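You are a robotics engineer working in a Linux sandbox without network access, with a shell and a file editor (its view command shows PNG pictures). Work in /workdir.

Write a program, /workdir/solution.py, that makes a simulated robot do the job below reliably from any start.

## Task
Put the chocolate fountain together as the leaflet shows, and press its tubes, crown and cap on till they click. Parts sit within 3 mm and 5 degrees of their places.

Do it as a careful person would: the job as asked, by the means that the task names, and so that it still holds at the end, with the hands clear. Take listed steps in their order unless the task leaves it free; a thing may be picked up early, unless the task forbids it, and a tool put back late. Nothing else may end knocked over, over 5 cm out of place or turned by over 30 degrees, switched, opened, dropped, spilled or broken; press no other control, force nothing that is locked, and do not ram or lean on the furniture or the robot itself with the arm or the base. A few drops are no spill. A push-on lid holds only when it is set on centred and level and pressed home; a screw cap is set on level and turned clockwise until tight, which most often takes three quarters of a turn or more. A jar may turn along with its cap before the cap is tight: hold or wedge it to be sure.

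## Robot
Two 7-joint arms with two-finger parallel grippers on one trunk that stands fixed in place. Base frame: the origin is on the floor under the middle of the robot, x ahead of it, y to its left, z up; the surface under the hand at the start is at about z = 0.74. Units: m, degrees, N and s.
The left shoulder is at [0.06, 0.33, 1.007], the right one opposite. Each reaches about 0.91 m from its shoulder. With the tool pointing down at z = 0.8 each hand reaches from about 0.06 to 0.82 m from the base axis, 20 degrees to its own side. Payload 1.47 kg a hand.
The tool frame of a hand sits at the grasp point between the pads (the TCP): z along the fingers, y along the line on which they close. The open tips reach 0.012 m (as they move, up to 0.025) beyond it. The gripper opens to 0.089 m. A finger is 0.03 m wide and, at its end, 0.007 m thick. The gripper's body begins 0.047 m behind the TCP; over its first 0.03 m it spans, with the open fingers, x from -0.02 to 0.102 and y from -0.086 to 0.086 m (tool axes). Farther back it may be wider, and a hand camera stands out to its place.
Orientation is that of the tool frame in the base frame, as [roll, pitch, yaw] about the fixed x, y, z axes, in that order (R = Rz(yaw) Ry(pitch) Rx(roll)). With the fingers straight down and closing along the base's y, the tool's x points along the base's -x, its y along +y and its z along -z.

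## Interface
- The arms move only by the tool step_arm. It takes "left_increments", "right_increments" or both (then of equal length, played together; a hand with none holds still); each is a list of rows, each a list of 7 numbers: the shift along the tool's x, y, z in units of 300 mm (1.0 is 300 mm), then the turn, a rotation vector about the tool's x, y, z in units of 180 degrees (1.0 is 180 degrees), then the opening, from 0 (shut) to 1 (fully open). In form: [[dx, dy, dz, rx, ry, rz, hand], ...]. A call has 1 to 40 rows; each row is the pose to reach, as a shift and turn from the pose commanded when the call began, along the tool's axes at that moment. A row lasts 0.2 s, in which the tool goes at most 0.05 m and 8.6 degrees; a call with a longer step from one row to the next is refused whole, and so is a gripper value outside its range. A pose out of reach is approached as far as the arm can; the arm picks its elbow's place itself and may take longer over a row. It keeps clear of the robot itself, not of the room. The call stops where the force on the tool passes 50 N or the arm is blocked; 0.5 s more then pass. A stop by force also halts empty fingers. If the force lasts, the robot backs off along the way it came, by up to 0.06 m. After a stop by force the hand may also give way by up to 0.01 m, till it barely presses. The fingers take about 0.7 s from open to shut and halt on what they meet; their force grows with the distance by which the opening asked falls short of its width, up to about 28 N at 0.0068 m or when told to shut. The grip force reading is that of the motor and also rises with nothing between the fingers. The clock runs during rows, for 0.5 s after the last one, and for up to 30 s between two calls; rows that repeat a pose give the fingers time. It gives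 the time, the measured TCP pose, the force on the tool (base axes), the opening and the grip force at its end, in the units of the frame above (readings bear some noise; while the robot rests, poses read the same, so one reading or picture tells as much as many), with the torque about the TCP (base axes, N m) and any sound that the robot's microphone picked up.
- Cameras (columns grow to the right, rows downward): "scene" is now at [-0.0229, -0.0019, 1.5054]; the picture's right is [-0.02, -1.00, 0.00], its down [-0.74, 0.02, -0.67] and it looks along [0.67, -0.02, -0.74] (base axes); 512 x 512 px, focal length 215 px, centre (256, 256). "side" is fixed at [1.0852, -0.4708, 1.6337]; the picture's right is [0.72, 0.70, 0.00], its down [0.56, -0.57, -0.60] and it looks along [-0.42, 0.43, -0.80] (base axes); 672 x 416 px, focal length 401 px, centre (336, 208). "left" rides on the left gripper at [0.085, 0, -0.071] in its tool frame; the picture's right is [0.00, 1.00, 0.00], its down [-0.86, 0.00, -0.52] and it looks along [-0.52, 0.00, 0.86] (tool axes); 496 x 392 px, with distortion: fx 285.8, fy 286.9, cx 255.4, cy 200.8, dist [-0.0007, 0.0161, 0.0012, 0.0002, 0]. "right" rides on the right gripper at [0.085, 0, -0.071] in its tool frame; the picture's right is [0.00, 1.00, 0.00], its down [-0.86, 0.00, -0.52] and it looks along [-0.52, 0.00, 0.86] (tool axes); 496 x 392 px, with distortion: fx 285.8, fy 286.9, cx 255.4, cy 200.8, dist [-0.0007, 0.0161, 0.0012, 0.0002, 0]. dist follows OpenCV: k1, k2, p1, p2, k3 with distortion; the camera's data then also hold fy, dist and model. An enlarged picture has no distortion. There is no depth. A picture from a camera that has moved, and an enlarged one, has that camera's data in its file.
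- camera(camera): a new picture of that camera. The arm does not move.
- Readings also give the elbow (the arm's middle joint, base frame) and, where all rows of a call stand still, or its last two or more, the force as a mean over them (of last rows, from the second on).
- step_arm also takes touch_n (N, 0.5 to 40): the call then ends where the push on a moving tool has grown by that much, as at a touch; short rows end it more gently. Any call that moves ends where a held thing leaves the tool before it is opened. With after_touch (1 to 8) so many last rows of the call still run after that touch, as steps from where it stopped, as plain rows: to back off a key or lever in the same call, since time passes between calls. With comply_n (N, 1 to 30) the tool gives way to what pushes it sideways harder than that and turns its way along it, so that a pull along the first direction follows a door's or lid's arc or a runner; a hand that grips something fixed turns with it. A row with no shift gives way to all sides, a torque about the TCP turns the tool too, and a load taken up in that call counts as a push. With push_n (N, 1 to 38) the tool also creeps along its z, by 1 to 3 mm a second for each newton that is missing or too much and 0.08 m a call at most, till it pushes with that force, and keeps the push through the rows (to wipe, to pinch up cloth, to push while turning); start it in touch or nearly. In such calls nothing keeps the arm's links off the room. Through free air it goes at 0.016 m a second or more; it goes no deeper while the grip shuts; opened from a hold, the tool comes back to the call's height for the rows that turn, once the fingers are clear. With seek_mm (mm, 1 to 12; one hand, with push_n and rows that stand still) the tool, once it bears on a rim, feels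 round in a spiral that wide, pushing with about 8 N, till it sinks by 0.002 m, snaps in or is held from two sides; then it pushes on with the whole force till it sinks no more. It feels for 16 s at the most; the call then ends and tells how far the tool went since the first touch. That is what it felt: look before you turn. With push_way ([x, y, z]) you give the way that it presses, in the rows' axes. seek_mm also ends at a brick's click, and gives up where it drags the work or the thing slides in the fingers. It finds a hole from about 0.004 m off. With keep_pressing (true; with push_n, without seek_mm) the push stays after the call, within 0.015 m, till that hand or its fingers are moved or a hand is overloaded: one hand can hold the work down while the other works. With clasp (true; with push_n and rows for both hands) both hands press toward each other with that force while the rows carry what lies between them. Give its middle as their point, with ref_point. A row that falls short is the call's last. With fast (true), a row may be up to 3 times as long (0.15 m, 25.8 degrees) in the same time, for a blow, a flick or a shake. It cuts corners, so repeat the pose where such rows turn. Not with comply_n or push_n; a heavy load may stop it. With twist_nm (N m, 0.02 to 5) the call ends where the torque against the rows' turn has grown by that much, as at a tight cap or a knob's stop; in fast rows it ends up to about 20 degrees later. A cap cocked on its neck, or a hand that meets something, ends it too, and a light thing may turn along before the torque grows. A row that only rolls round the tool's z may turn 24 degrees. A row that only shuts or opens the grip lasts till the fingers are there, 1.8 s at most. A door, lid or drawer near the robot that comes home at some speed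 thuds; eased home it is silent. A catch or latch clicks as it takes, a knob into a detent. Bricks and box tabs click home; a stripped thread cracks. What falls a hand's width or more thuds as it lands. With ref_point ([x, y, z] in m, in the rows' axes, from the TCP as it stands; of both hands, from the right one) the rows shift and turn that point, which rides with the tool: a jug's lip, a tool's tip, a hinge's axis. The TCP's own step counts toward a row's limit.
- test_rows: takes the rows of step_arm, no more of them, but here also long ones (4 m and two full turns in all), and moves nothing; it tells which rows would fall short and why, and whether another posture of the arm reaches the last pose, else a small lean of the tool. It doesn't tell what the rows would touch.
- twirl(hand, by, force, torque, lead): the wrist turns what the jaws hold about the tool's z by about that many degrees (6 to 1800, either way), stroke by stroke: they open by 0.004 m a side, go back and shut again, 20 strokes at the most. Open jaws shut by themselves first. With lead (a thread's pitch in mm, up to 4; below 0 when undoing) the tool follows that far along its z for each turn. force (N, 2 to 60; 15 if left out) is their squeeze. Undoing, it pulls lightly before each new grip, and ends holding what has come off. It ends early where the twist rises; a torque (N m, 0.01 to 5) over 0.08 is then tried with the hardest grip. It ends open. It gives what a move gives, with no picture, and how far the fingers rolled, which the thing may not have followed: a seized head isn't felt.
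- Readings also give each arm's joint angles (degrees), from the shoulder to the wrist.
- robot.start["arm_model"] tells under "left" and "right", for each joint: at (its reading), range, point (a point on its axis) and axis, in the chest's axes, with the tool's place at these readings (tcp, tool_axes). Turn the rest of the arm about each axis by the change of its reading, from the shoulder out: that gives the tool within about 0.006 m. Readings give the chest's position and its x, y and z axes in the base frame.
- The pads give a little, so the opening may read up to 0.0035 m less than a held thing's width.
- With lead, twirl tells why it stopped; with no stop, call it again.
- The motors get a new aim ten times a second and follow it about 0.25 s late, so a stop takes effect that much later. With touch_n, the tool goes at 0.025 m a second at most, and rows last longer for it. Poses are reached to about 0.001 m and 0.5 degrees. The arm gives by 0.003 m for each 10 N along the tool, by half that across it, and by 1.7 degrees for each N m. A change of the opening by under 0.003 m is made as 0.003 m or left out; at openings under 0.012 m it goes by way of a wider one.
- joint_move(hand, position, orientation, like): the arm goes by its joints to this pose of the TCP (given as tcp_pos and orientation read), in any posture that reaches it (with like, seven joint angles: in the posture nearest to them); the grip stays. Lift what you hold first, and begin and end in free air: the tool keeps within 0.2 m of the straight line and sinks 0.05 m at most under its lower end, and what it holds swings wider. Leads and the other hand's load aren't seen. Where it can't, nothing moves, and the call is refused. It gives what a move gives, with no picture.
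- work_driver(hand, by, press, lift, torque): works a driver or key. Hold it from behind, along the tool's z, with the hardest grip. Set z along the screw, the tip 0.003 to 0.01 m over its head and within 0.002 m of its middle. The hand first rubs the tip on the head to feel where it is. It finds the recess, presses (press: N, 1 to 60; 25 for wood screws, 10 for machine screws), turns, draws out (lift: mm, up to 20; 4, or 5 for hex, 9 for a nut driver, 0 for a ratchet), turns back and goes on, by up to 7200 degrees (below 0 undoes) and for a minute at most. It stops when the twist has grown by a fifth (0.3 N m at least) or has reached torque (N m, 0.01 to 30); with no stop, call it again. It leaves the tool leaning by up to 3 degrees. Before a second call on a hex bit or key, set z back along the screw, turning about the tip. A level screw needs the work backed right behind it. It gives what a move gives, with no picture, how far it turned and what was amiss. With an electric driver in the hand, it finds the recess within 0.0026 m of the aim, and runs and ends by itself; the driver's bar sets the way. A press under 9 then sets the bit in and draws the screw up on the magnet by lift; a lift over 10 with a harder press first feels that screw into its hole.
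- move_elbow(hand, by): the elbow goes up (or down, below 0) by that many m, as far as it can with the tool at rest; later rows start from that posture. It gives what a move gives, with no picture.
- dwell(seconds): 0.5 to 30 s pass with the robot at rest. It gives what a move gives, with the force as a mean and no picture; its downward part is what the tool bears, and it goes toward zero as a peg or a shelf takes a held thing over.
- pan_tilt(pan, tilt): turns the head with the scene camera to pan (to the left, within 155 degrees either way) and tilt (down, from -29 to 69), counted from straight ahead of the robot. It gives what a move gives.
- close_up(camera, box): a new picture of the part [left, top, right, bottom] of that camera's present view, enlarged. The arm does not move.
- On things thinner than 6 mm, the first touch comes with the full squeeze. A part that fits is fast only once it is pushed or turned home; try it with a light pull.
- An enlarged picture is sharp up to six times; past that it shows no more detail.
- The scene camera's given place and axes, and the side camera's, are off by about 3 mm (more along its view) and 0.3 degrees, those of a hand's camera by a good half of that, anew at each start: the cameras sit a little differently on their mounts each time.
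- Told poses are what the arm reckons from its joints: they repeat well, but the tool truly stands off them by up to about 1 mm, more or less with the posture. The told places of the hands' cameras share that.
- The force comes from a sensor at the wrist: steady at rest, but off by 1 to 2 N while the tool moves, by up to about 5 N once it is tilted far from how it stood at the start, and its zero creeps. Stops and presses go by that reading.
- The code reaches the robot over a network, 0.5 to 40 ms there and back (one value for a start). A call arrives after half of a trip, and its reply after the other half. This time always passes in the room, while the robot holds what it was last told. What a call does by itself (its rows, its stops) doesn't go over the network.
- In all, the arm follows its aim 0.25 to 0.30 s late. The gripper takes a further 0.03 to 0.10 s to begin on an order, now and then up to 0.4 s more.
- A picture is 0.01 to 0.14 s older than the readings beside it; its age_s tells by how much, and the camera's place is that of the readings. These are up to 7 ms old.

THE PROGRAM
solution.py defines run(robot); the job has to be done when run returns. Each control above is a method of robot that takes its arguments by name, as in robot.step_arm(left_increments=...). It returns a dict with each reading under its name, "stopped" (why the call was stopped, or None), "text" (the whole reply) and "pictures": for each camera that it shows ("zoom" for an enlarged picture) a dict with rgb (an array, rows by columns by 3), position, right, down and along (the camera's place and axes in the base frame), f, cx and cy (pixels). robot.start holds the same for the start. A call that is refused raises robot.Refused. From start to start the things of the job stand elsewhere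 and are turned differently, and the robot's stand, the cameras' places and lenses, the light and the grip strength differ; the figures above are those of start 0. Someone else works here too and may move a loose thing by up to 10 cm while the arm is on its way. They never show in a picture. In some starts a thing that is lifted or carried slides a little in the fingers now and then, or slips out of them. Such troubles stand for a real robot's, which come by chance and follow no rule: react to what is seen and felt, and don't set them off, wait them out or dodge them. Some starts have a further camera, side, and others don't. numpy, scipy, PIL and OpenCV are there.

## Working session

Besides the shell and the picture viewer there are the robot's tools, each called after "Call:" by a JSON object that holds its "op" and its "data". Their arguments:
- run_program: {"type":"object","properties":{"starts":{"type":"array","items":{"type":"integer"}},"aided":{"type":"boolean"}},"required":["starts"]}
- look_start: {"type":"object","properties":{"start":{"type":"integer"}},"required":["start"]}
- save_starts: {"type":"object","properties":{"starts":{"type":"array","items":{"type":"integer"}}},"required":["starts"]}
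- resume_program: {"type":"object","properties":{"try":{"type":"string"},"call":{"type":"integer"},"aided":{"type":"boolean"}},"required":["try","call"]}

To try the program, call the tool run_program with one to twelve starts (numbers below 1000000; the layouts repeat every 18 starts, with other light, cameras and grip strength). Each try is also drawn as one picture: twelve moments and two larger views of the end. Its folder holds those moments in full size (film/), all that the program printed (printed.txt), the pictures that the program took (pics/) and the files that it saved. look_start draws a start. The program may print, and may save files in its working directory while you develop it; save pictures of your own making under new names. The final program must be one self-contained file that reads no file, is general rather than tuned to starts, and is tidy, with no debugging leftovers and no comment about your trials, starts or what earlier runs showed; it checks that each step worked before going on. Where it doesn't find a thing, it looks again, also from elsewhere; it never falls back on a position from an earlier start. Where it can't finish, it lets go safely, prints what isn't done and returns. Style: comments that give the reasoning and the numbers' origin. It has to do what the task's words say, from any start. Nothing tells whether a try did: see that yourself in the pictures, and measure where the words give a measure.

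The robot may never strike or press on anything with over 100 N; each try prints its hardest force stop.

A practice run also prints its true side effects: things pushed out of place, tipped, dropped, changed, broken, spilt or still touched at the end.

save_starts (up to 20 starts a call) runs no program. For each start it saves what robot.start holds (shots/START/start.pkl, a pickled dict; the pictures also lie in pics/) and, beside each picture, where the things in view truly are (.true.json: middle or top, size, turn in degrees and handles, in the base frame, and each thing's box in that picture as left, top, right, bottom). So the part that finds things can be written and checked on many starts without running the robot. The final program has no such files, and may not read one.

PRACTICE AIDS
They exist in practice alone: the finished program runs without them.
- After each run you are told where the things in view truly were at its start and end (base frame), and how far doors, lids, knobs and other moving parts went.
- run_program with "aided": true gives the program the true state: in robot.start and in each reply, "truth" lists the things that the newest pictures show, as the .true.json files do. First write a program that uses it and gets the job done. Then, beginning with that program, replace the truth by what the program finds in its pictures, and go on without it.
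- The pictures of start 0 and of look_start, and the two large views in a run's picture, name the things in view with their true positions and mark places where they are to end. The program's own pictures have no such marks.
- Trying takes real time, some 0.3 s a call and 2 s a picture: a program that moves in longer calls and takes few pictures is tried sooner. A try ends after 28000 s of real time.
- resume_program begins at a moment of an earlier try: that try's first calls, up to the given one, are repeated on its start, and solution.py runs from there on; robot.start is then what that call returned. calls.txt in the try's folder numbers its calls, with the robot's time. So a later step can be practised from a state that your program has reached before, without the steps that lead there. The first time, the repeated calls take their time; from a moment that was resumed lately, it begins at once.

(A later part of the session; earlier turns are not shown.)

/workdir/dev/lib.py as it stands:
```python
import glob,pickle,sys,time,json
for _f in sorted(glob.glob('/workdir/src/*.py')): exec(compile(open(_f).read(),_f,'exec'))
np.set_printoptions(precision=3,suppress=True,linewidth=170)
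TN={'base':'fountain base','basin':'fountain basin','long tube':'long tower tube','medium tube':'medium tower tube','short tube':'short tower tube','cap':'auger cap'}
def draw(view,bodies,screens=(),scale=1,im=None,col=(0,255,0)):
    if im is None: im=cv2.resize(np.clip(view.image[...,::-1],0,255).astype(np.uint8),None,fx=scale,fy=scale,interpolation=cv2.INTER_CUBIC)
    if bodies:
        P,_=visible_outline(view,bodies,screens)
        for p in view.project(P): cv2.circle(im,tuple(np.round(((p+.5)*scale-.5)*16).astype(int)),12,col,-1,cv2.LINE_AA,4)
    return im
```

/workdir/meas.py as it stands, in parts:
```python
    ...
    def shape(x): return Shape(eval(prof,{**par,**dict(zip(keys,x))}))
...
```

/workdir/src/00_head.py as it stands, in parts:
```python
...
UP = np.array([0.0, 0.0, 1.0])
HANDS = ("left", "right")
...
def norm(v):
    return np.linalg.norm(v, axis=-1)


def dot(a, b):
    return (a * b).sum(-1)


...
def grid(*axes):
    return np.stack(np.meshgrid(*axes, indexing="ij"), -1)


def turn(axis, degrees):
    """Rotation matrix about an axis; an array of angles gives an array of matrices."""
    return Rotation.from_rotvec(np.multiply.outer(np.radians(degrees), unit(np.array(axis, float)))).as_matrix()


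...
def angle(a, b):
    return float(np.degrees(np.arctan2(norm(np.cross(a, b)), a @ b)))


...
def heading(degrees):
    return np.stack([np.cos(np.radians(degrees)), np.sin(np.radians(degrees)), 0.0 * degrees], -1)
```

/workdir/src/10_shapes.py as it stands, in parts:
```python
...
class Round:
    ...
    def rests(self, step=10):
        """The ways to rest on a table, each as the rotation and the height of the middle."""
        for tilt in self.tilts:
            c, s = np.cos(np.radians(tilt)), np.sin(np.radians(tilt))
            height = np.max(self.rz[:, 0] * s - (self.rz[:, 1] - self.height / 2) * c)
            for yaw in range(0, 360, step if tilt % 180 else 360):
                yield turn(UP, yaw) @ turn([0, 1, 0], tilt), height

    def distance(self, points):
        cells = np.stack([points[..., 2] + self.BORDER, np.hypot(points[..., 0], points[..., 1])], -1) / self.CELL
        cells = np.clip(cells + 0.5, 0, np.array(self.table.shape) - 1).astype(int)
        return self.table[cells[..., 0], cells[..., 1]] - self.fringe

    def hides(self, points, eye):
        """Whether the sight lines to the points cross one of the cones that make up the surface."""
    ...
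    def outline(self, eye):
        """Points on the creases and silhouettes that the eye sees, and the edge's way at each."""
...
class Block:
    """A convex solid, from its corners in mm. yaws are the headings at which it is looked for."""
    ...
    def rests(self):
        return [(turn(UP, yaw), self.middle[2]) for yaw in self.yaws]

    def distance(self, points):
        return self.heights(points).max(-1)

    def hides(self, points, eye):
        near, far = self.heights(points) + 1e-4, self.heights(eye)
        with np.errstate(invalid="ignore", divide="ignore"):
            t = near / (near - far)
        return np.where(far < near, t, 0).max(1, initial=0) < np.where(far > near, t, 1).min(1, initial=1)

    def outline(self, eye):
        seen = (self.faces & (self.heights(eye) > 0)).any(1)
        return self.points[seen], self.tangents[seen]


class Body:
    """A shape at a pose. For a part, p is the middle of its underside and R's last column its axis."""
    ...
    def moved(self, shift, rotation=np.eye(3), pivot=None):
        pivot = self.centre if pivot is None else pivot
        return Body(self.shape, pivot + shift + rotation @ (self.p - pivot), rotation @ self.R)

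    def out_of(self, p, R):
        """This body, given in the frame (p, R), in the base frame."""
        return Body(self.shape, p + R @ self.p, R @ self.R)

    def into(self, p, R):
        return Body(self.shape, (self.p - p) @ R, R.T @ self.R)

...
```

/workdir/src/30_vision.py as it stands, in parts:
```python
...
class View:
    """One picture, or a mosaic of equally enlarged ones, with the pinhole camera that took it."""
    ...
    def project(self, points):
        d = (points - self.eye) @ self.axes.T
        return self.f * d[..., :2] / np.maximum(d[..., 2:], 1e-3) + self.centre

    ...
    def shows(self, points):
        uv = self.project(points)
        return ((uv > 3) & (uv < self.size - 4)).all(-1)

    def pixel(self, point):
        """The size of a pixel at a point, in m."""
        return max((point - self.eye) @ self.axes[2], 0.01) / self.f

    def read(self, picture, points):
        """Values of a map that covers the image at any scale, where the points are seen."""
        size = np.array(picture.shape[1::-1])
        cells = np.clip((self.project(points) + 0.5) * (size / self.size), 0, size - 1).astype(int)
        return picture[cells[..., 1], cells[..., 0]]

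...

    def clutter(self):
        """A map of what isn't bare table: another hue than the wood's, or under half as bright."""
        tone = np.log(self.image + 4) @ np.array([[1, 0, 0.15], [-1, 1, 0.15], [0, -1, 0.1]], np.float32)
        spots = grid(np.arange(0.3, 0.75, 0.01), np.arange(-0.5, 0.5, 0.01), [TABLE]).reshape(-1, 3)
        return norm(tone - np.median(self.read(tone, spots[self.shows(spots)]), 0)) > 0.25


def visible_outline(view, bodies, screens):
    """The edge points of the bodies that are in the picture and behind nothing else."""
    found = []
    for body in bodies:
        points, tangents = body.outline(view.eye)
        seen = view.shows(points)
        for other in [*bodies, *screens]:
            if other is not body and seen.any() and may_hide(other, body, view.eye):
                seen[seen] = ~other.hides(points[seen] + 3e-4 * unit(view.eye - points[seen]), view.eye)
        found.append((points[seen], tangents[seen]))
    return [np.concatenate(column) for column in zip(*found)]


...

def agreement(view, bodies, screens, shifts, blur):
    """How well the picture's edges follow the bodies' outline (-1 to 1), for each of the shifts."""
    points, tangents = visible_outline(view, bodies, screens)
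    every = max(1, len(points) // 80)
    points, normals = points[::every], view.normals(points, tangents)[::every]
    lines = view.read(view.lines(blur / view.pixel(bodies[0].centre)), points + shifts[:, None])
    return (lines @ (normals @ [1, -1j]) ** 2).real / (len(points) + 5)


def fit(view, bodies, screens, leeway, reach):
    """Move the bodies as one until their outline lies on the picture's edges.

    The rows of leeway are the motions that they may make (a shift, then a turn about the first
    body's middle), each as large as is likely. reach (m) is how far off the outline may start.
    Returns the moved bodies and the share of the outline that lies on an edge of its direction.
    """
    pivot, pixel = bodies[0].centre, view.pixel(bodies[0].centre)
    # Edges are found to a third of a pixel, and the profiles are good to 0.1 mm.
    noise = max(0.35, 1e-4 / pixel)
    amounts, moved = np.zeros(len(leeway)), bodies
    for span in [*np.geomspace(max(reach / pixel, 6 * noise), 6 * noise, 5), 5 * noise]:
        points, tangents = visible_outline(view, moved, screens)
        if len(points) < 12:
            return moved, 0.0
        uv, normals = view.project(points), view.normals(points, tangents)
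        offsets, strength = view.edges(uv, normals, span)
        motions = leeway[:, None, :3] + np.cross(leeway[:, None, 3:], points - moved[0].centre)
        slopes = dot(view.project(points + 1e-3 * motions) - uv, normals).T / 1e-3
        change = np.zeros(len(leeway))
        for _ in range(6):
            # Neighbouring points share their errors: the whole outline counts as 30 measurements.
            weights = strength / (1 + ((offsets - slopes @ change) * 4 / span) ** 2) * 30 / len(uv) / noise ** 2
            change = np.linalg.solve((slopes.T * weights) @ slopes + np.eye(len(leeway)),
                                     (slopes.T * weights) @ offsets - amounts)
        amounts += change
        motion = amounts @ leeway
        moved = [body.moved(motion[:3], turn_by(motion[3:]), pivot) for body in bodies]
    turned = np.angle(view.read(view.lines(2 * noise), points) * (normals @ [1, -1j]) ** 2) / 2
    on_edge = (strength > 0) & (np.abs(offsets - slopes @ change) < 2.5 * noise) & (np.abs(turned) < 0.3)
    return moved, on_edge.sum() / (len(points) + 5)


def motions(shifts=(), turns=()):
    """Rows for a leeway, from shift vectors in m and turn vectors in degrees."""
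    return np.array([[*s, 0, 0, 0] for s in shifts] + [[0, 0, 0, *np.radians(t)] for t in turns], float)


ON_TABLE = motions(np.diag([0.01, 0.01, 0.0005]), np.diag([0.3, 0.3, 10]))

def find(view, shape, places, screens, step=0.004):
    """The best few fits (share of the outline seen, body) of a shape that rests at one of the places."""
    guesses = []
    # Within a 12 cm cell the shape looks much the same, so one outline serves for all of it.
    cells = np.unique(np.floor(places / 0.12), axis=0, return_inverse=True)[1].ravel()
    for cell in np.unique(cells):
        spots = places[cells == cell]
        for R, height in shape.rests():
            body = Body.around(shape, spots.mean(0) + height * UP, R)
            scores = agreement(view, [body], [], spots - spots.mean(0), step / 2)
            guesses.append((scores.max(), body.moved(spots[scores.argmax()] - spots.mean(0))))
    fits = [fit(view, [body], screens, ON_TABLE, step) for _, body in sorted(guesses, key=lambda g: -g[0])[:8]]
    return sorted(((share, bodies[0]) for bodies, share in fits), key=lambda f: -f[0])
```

View /workdir/pics/m.png

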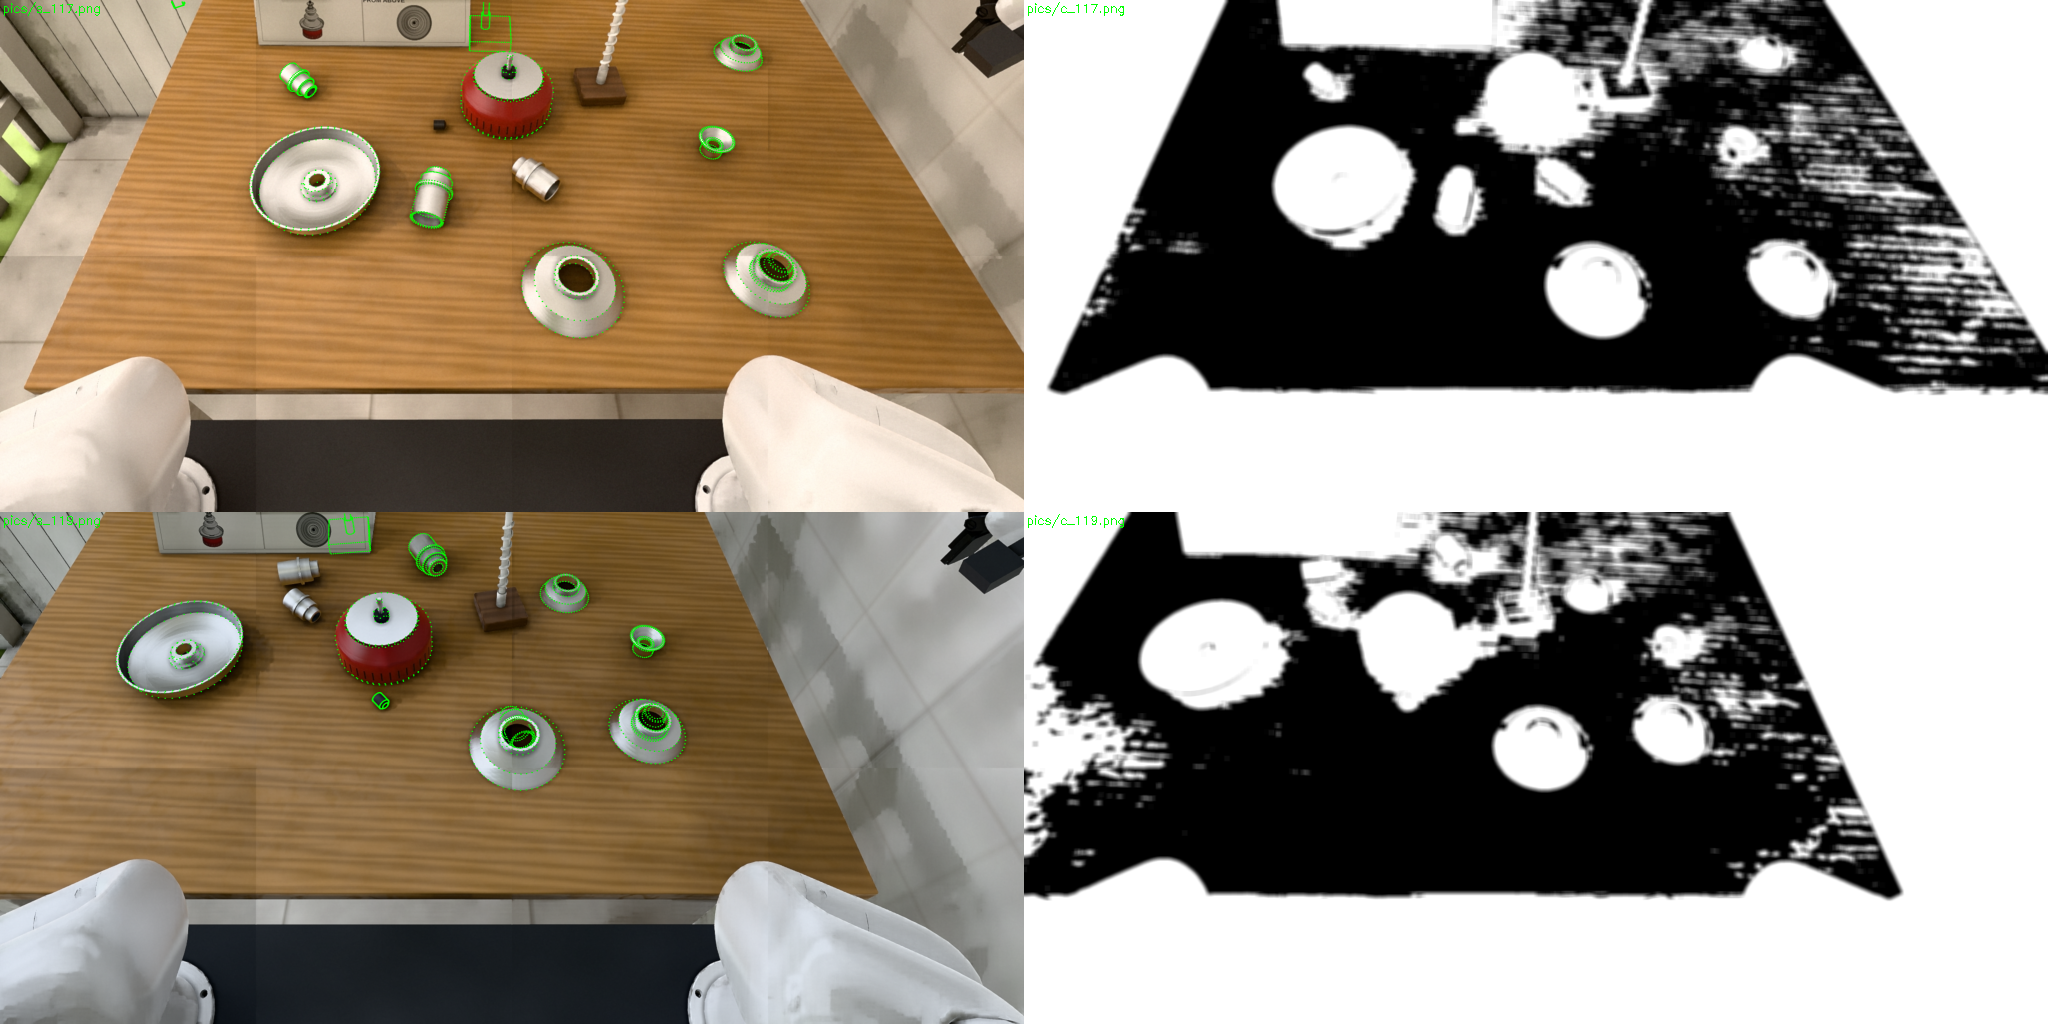

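```bash
cd /workdir && python3 - <<'EOF'
s=open('src/30_vision.py').read()
a=s.index('    def clutter(self):'); b=s.index('def visible_outline')
s=s[:a]+'''    def not_wood(self):
        """A map (0 to 1) of what has another hue than the table, whatever the light's colour."""
        hue = np.log(self.image + 4) @ np.array([[1, 0], [-1, 1], [0, -1]], np.float32)
        spots = grid(np.arange(0.28, 0.95, 0.01), np.arange(-0.5, 0.5, 0.01), [TABLE]).reshape(-1, 3)
        other = norm(hue - np.median(self.read(hue, spots[self.shows(spots)]), 0)) > 0.3
        return cv2.blur(other.astype(np.float32), (7, 7))

    def shade(self):
        """A map of the brightness against that of the wider surroundings."""
        grey = cv2.blur(self.image.mean(2), (5, 5))
        around = cv2.medianBlur(grey[::8, ::8].astype(np.uint8), int(self.f / 70) * 2 + 3)
        return grey / (cv2.resize(around, self.size) + 1.0)


'''+s[b:]
s+='''

def find_table(view):
    """The table's extent as [[near x, right y], [far x, left y]], as far as the view shows it."""
    xs, ys = np.arange(0.1, 1.1, 0.005), np.arange(-0.9, 0.9, 0.005)
    spots = grid(xs, ys, [TABLE])[:, :, 0]
    wood = (view.read(view.not_wood(), spots) < 0.5) & view.shows(spots)
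    rows, columns = wood.mean(1), wood.mean(0)
    return np.array([xs[rows > 0.4 * rows.max()][[0, -1]], ys[columns > 0.4 * columns.max()][[0, -1]]]).T


def find_leaflet(view):
    """The leaflet's stand: a board with wood before it and beside it, and none on it."""
    inside, outside = [], []
    for gap in (0.002, 0.006, 0.015):
        for y in np.linspace(-0.2, 0.2, 15):
            inside.append([0.45 * gap, y, 0.9 * gap])
            outside.append([-gap, y, 0])
        for side, up in itertools.product((-1, 1), (0.01, 0.03, 0.05)):
            inside.append([0.45 * up, side * (0.21 - gap), 0.9 * up])
            outside.append([0.45 * up, side * (0.21 + gap), 0.9 * up])
    other = view.not_wood()
    score, p, yaw = 0.0, np.array([0.8, 0.0, TABLE]), 0.0
    for step, depth, width, yaws in ((0.01, 0.3, 0.6, range(-42, 43, 3)), (0.002, 0.02, 0.03, np.arange(-4, 4.1, 0.5))):
        spots = p + grid(np.arange(-depth, depth, step), np.arange(-width, width, step), [0]).reshape(-1, 1, 3)
        for trial in yaw + np.array(yaws):
            on, off = (view.read(other, spots + points @ turn(UP, trial).T).mean(1) for points in (inside, outside))
            best = np.argmax(on - off)
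            if on[best] - off[best] > score:
                score, p, yaw = on[best] - off[best], spots[best, 0], trial
    return score, Body(LEAFLET, p, turn(UP, yaw))
'''
open('src/30_vision.py','w').write(s)
EOF
cat > t_survey.py <<'EOF'
exec(open('dev/lib.py').read())
for f in sorted(glob.glob('runs/00[78]*/survey.pkl')):
    if len(sys.argv)>1 and f[-14:-11] not in sys.argv[1:]: continue
    pic,tiles,T=pickle.load(open(f,'rb')); t0=time.time()
    v=View([t for _,t in tiles]); nw=v.not_wood(); sd=v.shade(); tb=find_table(v); ls,lf=find_leaflet(v)
    G=grid(*[np.arange(a+.015,b-.015,.004) for a,b in tb.T],[TABLE]).reshape(-1,3)
    found={'leaflet':lf};out=['%.2f'%ls]
    for n,s in SHAPES.items():
        if n=='auger':
            st=found['stand']; pl=st.p+UP*.024+grid(*[np.arange(-.004,.005,.002)]*2,[0]).reshape(-1,3); s.tilts=(0,)
        else:
            mid=G+UP*min(s.height*.45,.028); ring=heading(np.arange(0,360,45.))*s.size*.45
            if n=='cap': pl=G[v.read(sd,mid)<.6]
            elif n=='stand': pl=G[np.median(v.read(sd,mid[:,None]+ring),1)<.75]
            else: pl=G[v.read(nw,mid[:,None]+ring).mean(1)>.4]
            for b in found.values(): pl=pl[(b.distance(pl+UP*.005)>.008)&(norm((pl-b.centre)[:,:2])>getattr(b.shape,'radius',0))]; pl=pl[~b.hides(pl+UP*min(s.height*.45,.028),v.eye)]
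        r=find(v,s,pl,list(found.values()))
        if not r: out.append(n+' NONE'); continue
        sh,b=r[0]; found[n]=b
        oth=[x for x,c in r if norm(c.centre-b.centre)>.006 or (angle(c.axis,b.axis)>15 and n!='cap')]
        t=T.get(TN.get(n,n)); e=(b.centre-t['centre'])*1000 if t else e0
        if n=='base': e0=e
        out.append('%s %.0f/%.0f %s'%(n[:3]+n.split()[-1][1:2],sh*100,100*max(oth+[0]),'' if norm((e-e0)[:2])<5 else '!%.0f'%norm((e-e0)[:2])))
    print(f[-14:-11],'%.0fs'%(time.time()-t0),''.join(out))
    pickle.dump(({k:(b.p,b.R) for k,b in found.items()},tb),open('pics/found_%s.pkl'%f[-14:-11],'wb'))
    im=draw(v,list(found.values())); cv2.imwrite('pics/s_%s.png'%f[-14:-11],im)
EOF
export OMP_NUM_THREADS=1 OPENBLAS_NUM_THREADS=1; python3 t_survey.py `seq 108 116` > /tmp/a & python3 t_survey.py `seq 117 125` >/tmp/b; wait; cat /tmp/a /tmp/b
```

```text
108 16s 0.62basa 62/20 basa 87/33 lari 83/24 medi 89/31 smai 86/25 stat 44/22 augu 57/0 lonu 72/28 medu 65/24 shou 56/28 cror 65/37 capa 45/37 
109 18s 0.58basa 75/20 basa 88/46 lari 92/22 medi 88/36 smai 87/28 stat 53/42 augu 48/0 lonu 29/26 !229medu 40/29 !381shou 60/29 cror 73/29 capa 47/39 
110 16s 0.71basa 74/33 basa 83/38 lari 92/22 medi 94/30 smai 72/20 stat 58/58 augu 46/0 lonu 69/32 medu 66/31 shou 71/25 cror 74/30 capa 60/0 
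111 16s 0.68basa 77/19 basa 86/56 lari 91/23 medi 89/26 smai 89/23 stat 52/34 augu 46/0 lonu 70/27 medu 68/23 shou 65/22 cror 83/33 capa 61/47 
112 20s 0.58basa 80/25 basa 93/38 lari 84/27 medi 85/31 smai 80/22 stat 64/27 augu 55/0 lonu 66/30 medu 57/24 shou 61/60 cror 75/35 capa 51/36 
113 19s 0.67basa 64/19 basa 89/25 lari 85/32 medi 84/28 smai 78/19 stat 43/23 augu 43/0 lonu 62/29 medu 62/29 shou 45/21 cror 68/35 capa 41/40 
114 20s 0.59basa 74/16 basa 88/45 lari 92/20 medi 87/32 smai 78/22 stat 63/29 augu 49/0 lonu 66/45 medu 25/23 !122shou 20/17 !86cror 70/28 capa 48/38 
115 18s 0.64basa 73/16 basa 88/37 lari 85/27 medi 83/29 smai 79/20 stat 37/7 augu 49/0 lonu 63/28 medu 67/33 shou 25/19 !223cror 65/38 capa 67/0 
116 18s 0.77basa 71/21 basa 88/50 lari 90/26 medi 89/31 smai 87/18 stat 45/31 augu 47/0 lonu 39/26 !587medu 59/33 shou 69/53 cror 74/30 capa 66/26 
117 15s 0.68basa 57/22 basa 90/40 lari 89/33 medi 84/42 smai 84/18 stat 45/19 augu 47/0 lonu 65/21 medu 67/29 shou 58/27 cror 69/25 capa 44/28 
118 14s 0.67basa 72/20 basa 89/36 lari 84/27 medi 86/35 smai 85/31 stat 49/32 augu 50/0 lonu 65/25 medu 62/20 shou 68/22 cror 71/37 capa 53/17 
119 16s 0.62basa 72/19 basa 85/46 lari 84/31 medi 86/35 smai 83/27 stat 37/28 augu 57/0 lonu 74/25 medu 45/28 shou 63/31 cror 72/26 capa 51/19 
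120 13s 0.71basa 79/20 basa 90/33 lari 93/26 medi 90/32 smai 63/17 stat 44/37 augu 44/0 lonu 27/25 !452medu 57/29 shou 29/22 !118cror 32/24 !604capa 56/0 
121 14s 0.46basa 66/19 basa 88/48 lari 90/27 medi 91/36 smai 92/26 stat 57/36 augu 49/0 lonu 72/31 medu 76/43 shou 66/27 cror 73/28 capa 62/0 
122 15s 0.58basa 78/20 basa 92/38 lari 90/26 medi 91/30 smai 91/17 stat 51/24 augu 52/0 lonu 67/24 medu 26/24 !183shou 26/17 !299cror 74/36 capa 52/21 
123 14s 0.68basa 81/21 basa 89/34 lari 90/25 medi 91/35 smai 91/36 stat 47/0 augu 49/0 lonu 70/31 medu 40/29 !670shou 68/27 cror 74/45 capa 52/0 
124 15s 0.61basa 83/18 basa 85/47 lari 91/25 medi 89/31 smai 88/22 stat 62/55 augu 46/0 lonu 73/34 medu 73/30 !5shou 63/27 !8cror 72/43 !5capa 60/0 
125 15s 0.59basa 67/20 basa 87/28 lari 89/30 medi 84/31 smai 81/28 stat 55/35 augu 46/0 lonu 64/26 medu 61/29 shou 55/23 cror 73/28 capa 47/9 
```

```bash
cd /workdir && python3 - <<'EOF'
import cv2,numpy as np
ims=[cv2.imread(f'pics/s_{s}.png')[0:420,250:1250] for s in (109,114,115,116,120,122)]
cv2.imwrite('pics/m.png',np.vstack([np.hstack(ims[i:i+2]) for i in (0,2,4)]))
EOF
```

```text
(no output)
```

View /workdir/pics/m.png

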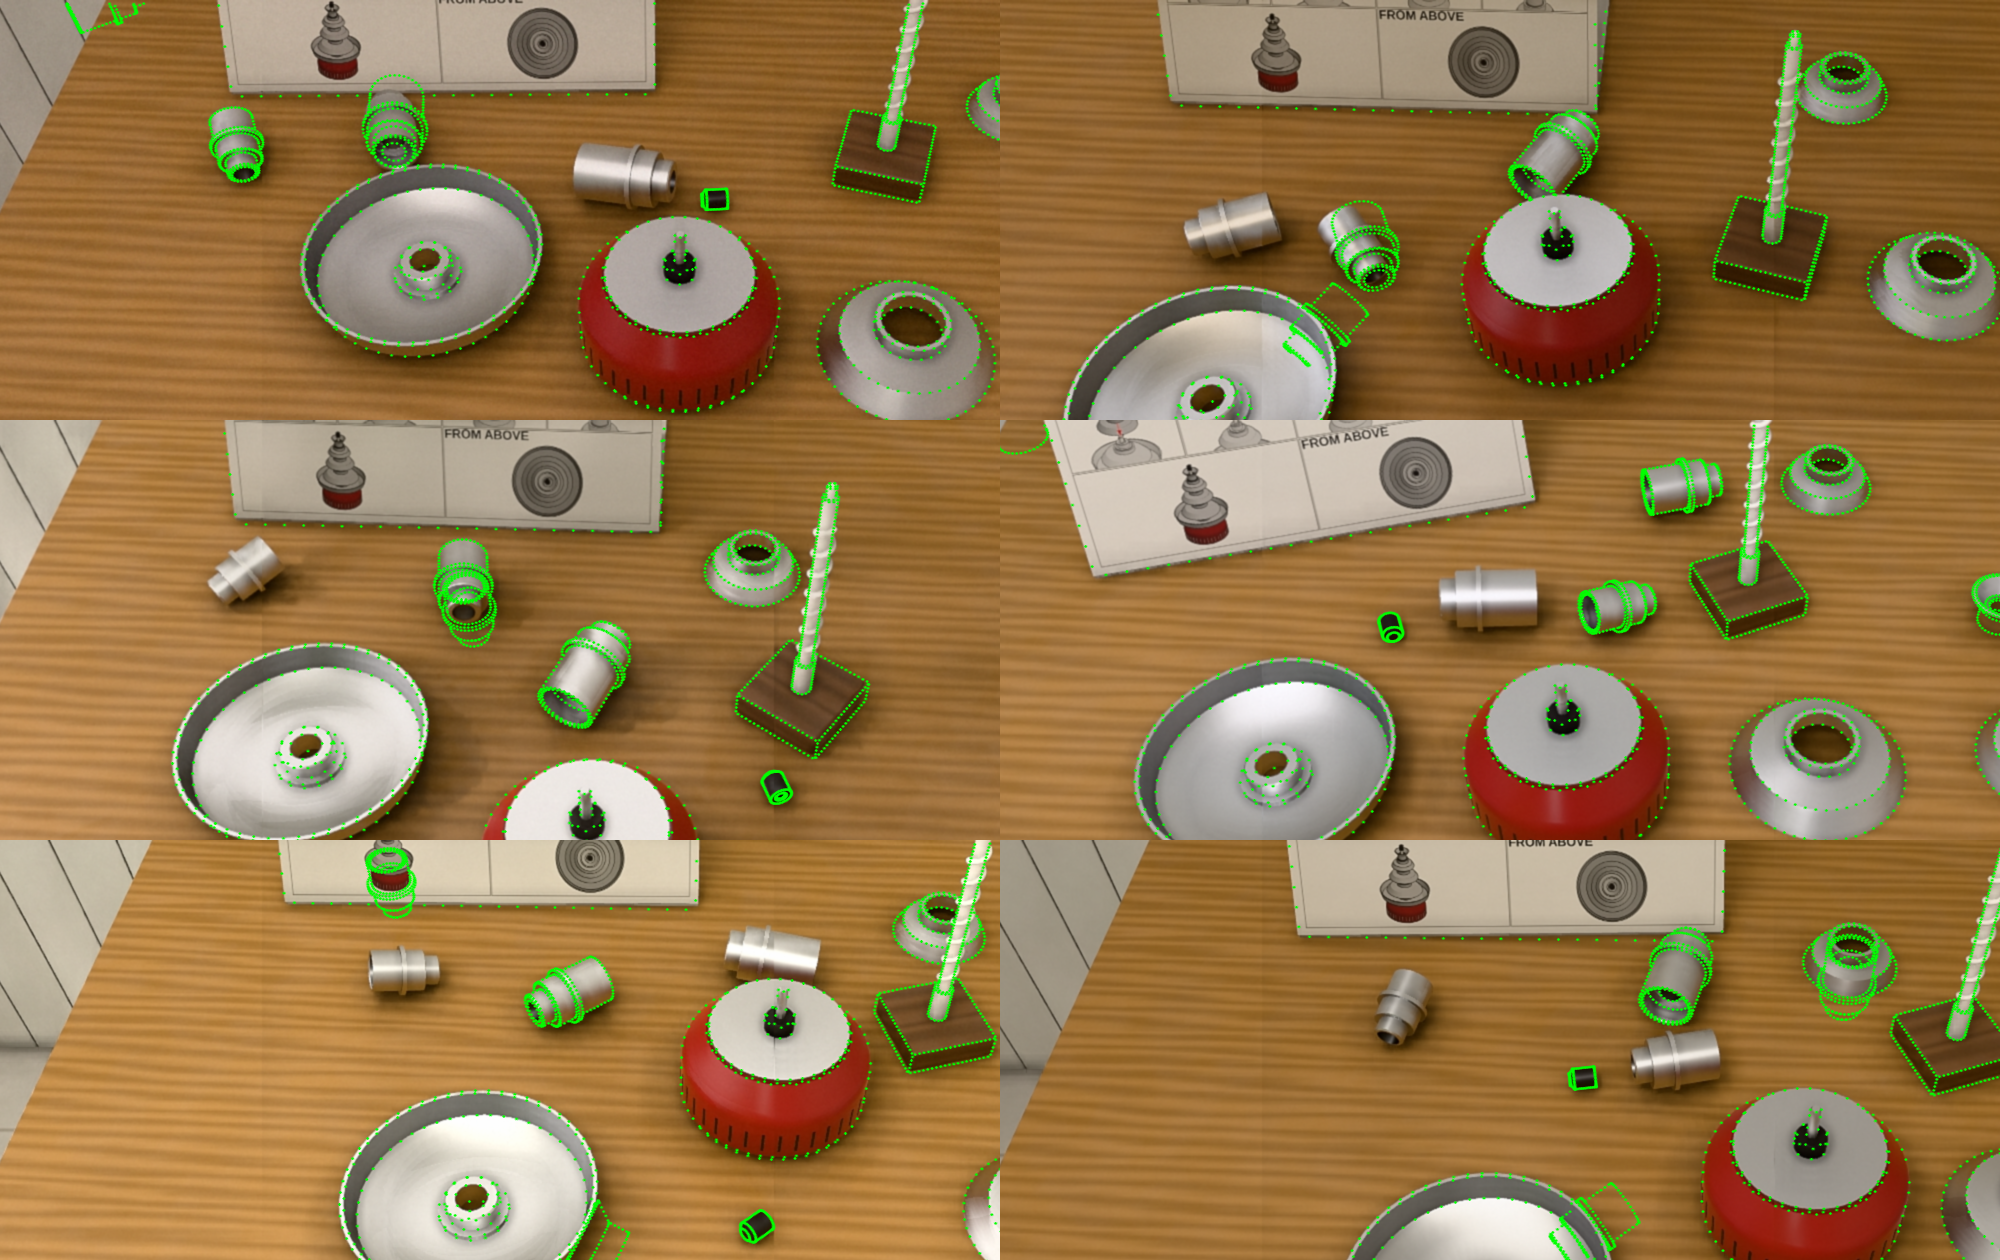

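```bash
cd /workdir && cat > t_dbg.py <<'EOF'
exec(open('dev/lib.py').read())
for st,n in ((109,'long tube'),(114,'medium tube'),(114,'short tube'),(115,'short tube'),(116,'long tube'),(120,'short tube'),(122,'short tube'),(122,'medium tube')):
    pic,tiles,T=pickle.load(open(glob.glob(f'runs/00[78]_start{st}/survey.pkl')[0],'rb')); v=View([t for _,t in tiles])
    F,tb=pickle.load(open(f'pics/found_{st}.pkl','rb')); e=F['base'][0]-T['fountain base']['centre']; c=T[TN[n]]['centre']+e; c[2]=TABLE; s=SHAPES[n]
    pl=c+grid(*[np.arange(-.012,.013,.004)]*2,[0]).reshape(-1,3)
    sh,b=find(v,s,pl,[])[0]
    mid=c+UP*min(s.height*.45,.028); ring=heading(np.arange(0,360,45.))*s.size*.45
    print(st,n,'%.2f'%sh,[round(agreement(v,[b],[],np.zeros((1,3)),bl)[0],2) for bl in (.001,.0014,.002,.003)],v.read(v.not_wood(),mid+ring).mean(),len(b.outline(v.eye)[0]))
EOF
python3 t_dbg.py
```

```text
109 long tube 0.59 [np.float64(0.56), np.float64(0.45), np.float64(0.32), np.float64(0.16)] 0.91071427 235
114 medium tube 0.49 [np.float64(0.5), np.float64(0.43), np.float64(0.33), np.float64(0.09)] 0.9770408 244
114 short tube 0.63 [np.float64(0.63), np.float64(0.54), np.float64(0.45), np.float64(0.21)] 0.95408165 238
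115 short tube 0.43 [np.float64(0.49), np.float64(0.39), np.float64(0.3), np.float64(0.16)] 1.0 234
116 long tube 0.48 [np.float64(0.51), np.float64(0.43), np.float64(0.33), np.float64(0.17)] 0.82653064 186
120 short tube 0.55 [np.float64(0.52), np.float64(0.42), np.float64(0.31), np.float64(0.16)] 0.96938777 239
122 short tube 0.61 [np.float64(0.6), np.float64(0.5), np.float64(0.4), np.float64(0.22)] 0.9183674 238
122 medium tube 0.43 [np.float64(0.41), np.float64(0.31), np.float64(0.21), np.float64(-0.02)] 0.8367347 230
```

```bash
cd /workdir && python3 - <<'EOF'
s=open('src/30_vision.py').read()
a=s.index('    def read(self'); b=s.index('    def not_wood')
s=s[:a]+'''    def read(self, picture, points, *channel):
        """Values of a map that covers the image at any scale, where the points are seen."""
        size = np.array(picture.shape[1::-1])
        cells = np.clip((self.project(points) + 0.5) * (size / self.size), 0, size - 1).astype(int)
        return picture[(cells[..., 1], cells[..., 0], *channel)]

    def lines(self, slack):
        """For each of 8 directions, how clear an edge (0 to 255) lies within slack pixels."""
        level = max(0, round(2 * np.log2(slack / 2.2)))
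        if level not in self.line_maps:
            small = cv2.resize(self.image, np.round(self.size / 2 ** (level / 2)).astype(int),
                               interpolation=cv2.INTER_AREA)
            slope = (cv2.Sobel(small, -1, 1, 0) + 1j * cv2.Sobel(small, -1, 0, 1)) / 8
            doubled, power = (slope ** 2).sum(2), (np.abs(slope) ** 2).sum(2) + 1e-6
            # Noise and wood grain stay under about 4 grey levels a pixel, more in coarser maps.
            strength = power / (power + 3 * (4 + min(level, 4) / 2) ** 2)
            maps = []
            for k in range(8):
                match = np.maximum(2 * (doubled * (-1j) ** (k / 2)).real / power - 1, 0)
                match = cv2.GaussianBlur((255 * strength * match).astype(np.uint8), (0, 0), 0.7)
                maps.append(cv2.GaussianBlur(cv2.dilate(match, np.ones((3, 3), np.uint8)), (0, 0), 1))
            maps = np.stack(maps, -1)
            maps[[0, -1]], maps[:, [0, -1]] = 0, 0
            self.line_maps[level] = maps
        return self.line_maps[level]

    def edges(self, uv, normals, span):
        """The best edge within span pixels along each normal: its offset, weight and slant."""
        steps = np.arange(-np.ceil(span) - 1, np.ceil(span) + 1.1, 0.5)
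        at = (uv + np.multiply.outer(range(-2, 3), normals[:, ::-1] * [1, -1]))[:, :, None] + steps[:, None] * normals[:, None]
        strips = np.array([cv2.remap(self.image, strip, None, cv2.INTER_CUBIC, borderMode=cv2.BORDER_REPLICATE)
                           for strip in at.astype(np.float32)])
        rise = (strips[:, :, 2:] - strips[:, :, :-2]).mean(0)
        slope = norm(rise)
        left, peak, right = slope[:, :-2], slope[:, 1:-1], slope[:, 2:]
        slant = np.abs(dot(strips[4, :, 2:-2] - strips[0, :, 2:-2], rise[:, 1:-1])) / (4 * peak ** 2 + 1e-6)
        merit = ((peak >= left) & (peak > right) & (peak > 3.5) & (slant < 0.5)) * np.minimum(peak, 25)
        merit = merit * np.exp(-1.5 * (steps[2:-2] / span) ** 2)
        best = np.arange(len(uv)), merit.argmax(1)
        between = 0.25 * (left - right)[best] / np.minimum((left - 2 * peak + right)[best], -1e-6)
        found = merit[best] > 0
        return found * (steps[2:-2][best[1]] + between), found * np.minimum(peak[best] / 15, 1), slant[best]

'''+s[b:]
a=s.index('def agreement'); b=s.index('def fit(')
s=s[:a]+'''def agreement(view, bodies, screens, shifts, slack):
    """How much of the bodies' outline has an edge within slack (m), for each of the shifts."""
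    points, tangents = visible_outline(view, bodies, screens)
    every = max(1, len(points) // 80)
    points, normals = points[::every], view.normals(points, tangents)[::every]
    directions = np.round(np.arctan2(normals[:, 1], normals[:, 0]) * 8 / np.pi).astype(int) % 8
    lines = view.read(view.lines(slack / view.pixel(bodies[0].centre)), points + shifts[:, None], directions)
    return lines.sum(1) / 255 / (len(points) + 5)


'''+s[b:]
s=s.replace("offsets, strength = view.edges","offsets, strength, slant = view.edges")
s=s.replace("    turned = np.angle(view.read(view.lines(2 * noise), points) * (normals @ [1, -1j]) ** 2) / 2\n","").replace("(np.abs(turned) < 0.3)","(slant < 0.3)")
a=s.index('def find(view'); b=s.index('def find_table')
s=s[:a]+'''def find(view, shape, places, screens, step=0.004):
    """The best few fits (share of the outline seen, body) of a shape that rests at one of the places."""
    guesses = []
    # Within a 10 cm cell the shape looks much the same, so one outline serves for all of it.
    cells = np.unique(np.floor(places / 0.1), axis=0, return_inverse=True)[1].ravel()
    for cell in np.unique(cells):
        spots, here = places[cells == cell], []
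        for R, height in shape.rests():
            body = Body.around(shape, spots.mean(0) + height * UP, R)
            scores = agreement(view, [body], [], spots - spots.mean(0), step / 2)
            here.append((scores.max(), body.moved(spots[scores.argmax()] - spots.mean(0))))
        guesses += best_of(here, 4)
    fits = [fit(view, [body], screens, ON_TABLE, step) for _, body in best_of(guesses, 16)]
    return best_of([(share, bodies[0]) for bodies, share in fits], 16)


def best_of(scored, count):
    return sorted(scored, key=lambda entry: -entry[0])[:count]


'''+s[b:]
open('src/30_vision.py','w').write(s)
EOF
export OMP_NUM_THREADS=1 OPENBLAS_NUM_THREADS=1; python3 t_survey.py `seq 108 116` > /tmp/a & python3 t_survey.py `seq 117 125` >/tmp/b; wait; cat /tmp/a /tmp/b
```

```text
108 20s 0.62basa 63/27 basa 89/38 lari 83/33 medi 91/29 smai 88/27 stat 46/38 augu 58/0 lonu 78/43 medu 69/28 shou 68/26 cror 71/37 capa 41/37 
109 21s 0.58basa 75/23 basa 89/46 lari 92/27 medi 90/37 smai 89/31 stat 60/55 augu 0/0 !290lonu 70/29 medu 74/39 shou 67/30 cror 76/48 capa 55/55 
110 18s 0.71basa 75/25 basa 86/44 lari 93/25 medi 94/27 smai 75/19 stat 63/53 augu 48/0 lonu 77/39 medu 76/31 shou 75/71 cror 76/32 capa 63/26 
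111 19s 0.68basa 77/19 basa 88/46 lari 91/25 medi 89/27 smai 92/29 stat 55/41 augu 46/0 lonu 76/54 medu 79/26 shou 75/51 cror 88/41 capa 56/48 
112 22s 0.58basa 79/22 basa 94/44 lari 87/23 medi 86/34 smai 87/24 stat 69/43 augu 58/0 lonu 73/31 medu 72/34 shou 69/36 cror 76/48 capa 52/33 
113 22s 0.67basa 65/33 basa 89/38 lari 88/35 medi 86/37 smai 79/28 stat 43/33 augu 48/0 lonu 74/34 medu 69/33 shou 64/23 cror 72/32 capa 42/41 
114 22s 0.59basa 76/20 basa 89/22 lari 92/24 medi 89/34 smai 81/26 stat 67/31 augu 53/0 lonu 74/32 medu 62/36 shou 74/30 cror 74/33 capa 49/18 
115 21s 0.64basa 75/33 basa 90/39 lari 88/26 medi 86/36 smai 82/29 stat 44/31 augu 51/0 lonu 71/38 medu 75/32 shou 53/26 cror 69/42 capa 69/34 
116 19s 0.77basa 71/20 basa 91/50 lari 92/29 medi 92/33 smai 88/31 stat 60/50 augu 7/0 !747lonu 63/35 medu 70/33 shou 77/51 cror 74/42 capa 64/49 
117 18s 0.68basa 56/26 basa 92/39 lari 90/34 medi 86/43 smai 85/28 stat 48/29 augu 46/0 lonu 72/28 medu 76/36 shou 65/26 cror 70/38 capa 48/24 
118 17s 0.67basa 77/24 basa 92/45 lari 90/30 medi 90/37 smai 87/31 stat 54/40 augu 55/0 lonu 73/56 medu 71/25 shou 73/24 cror 78/38 capa 53/16 
119 19s 0.62basa 72/20 basa 86/47 lari 86/36 medi 88/35 smai 88/31 stat 43/43 augu 11/0 !324lonu 81/29 medu 57/30 shou 25/23 !130cror 78/27 capa 52/43 
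120 15s 0.71basa 80/19 basa 92/47 lari 93/29 medi 92/35 smai 66/20 stat 50/38 augu 48/0 lonu 47/35 medu 72/33 shou 67/31 cror 76/38 capa 52/36 
121 17s 0.46basa 64/24 basa 89/47 lari 93/27 medi 93/36 smai 93/26 stat 65/49 augu 52/0 lonu 77/30 medu 80/27 shou 71/27 cror 78/28 capa 65/37 
122 16s 0.58basa 79/33 basa 93/40 lari 91/26 medi 92/30 smai 91/28 stat 51/32 augu 52/0 lonu 73/29 medu 58/32 shou 68/32 cror 75/40 capa 53/29 
123 16s 0.68basa 82/27 basa 92/49 lari 91/33 medi 89/35 smai 92/29 stat 46/31 augu 52/0 lonu 75/54 medu 59/30 shou 75/29 cror 78/45 capa 54/28 
124 17s 0.61basa 84/34 basa 86/49 lari 92/25 medi 91/34 smai 90/27 stat 67/55 augu 50/0 lonu 82/39 medu 81/32 !5shou 70/32 !8cror 75/48 !5capa 60/27 
125 17s 0.59basa 67/33 basa 88/28 lari 90/30 medi 88/29 smai 86/27 stat 61/39 augu 50/0 lonu 72/33 medu 67/41 shou 70/27 cror 78/34 capa 48/40 
```

```bash
cd /workdir && cat > t_fing.py <<'EOF'
exec(open('dev/lib.py').read())
def views():
    for f in sorted(glob.glob('shots/*/start.pkl')):
        d=pickle.load(open(f,'rb'))
        for h in HANDS:
            p=dict(d['pictures'][h]); K=np.array([[p['f'],0,p['cx']-.5],[0,p['fy'],p['cy']-.5],[0,0,1]]); K2=K.copy(); K2[1,1]=p['f']
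            p['rgb']=cv2.undistort(p['rgb'],K,np.array(p['dist']),None,K2)
            R=Rotation.from_euler('xyz',d[h+'_orientation'],degrees=True).as_matrix()
            yield f,h,View([p]),np.array(d[h+'_tcp_pos']),R,d[h+'_width']
if __name__=='__main__':
    ims=[]
    F=Block([(x,y,z) for x in (-15,15) for y,z in ((0,0),(7,0),(12,-38),(0,-38))])
    for i,(f,h,v,p,R,w) in enumerate(views()):
        if i in (2,5):
            B=[Body(F,np.array([0,s*w/2,.012]),turn(UP,90-90*s)).out_of(p,R) for s in (1,-1)]
            B,sh=fit(v,B,[],motions(np.eye(3)*.003),.004); print(sh,(B[0].into(p,R).p)*1000)
            v.image=255*(v.image/255)**.5
            ims.append(draw(v,B,scale=4)[920:])
    cv2.imwrite('pics/m.png',np.vstack(ims))
EOF
python3 t_fing.py
```

```text
0.49777777777777776 [-2.375 44.807 11.768]
0.334841628959276 [ 0.919 45.561  9.745]
```

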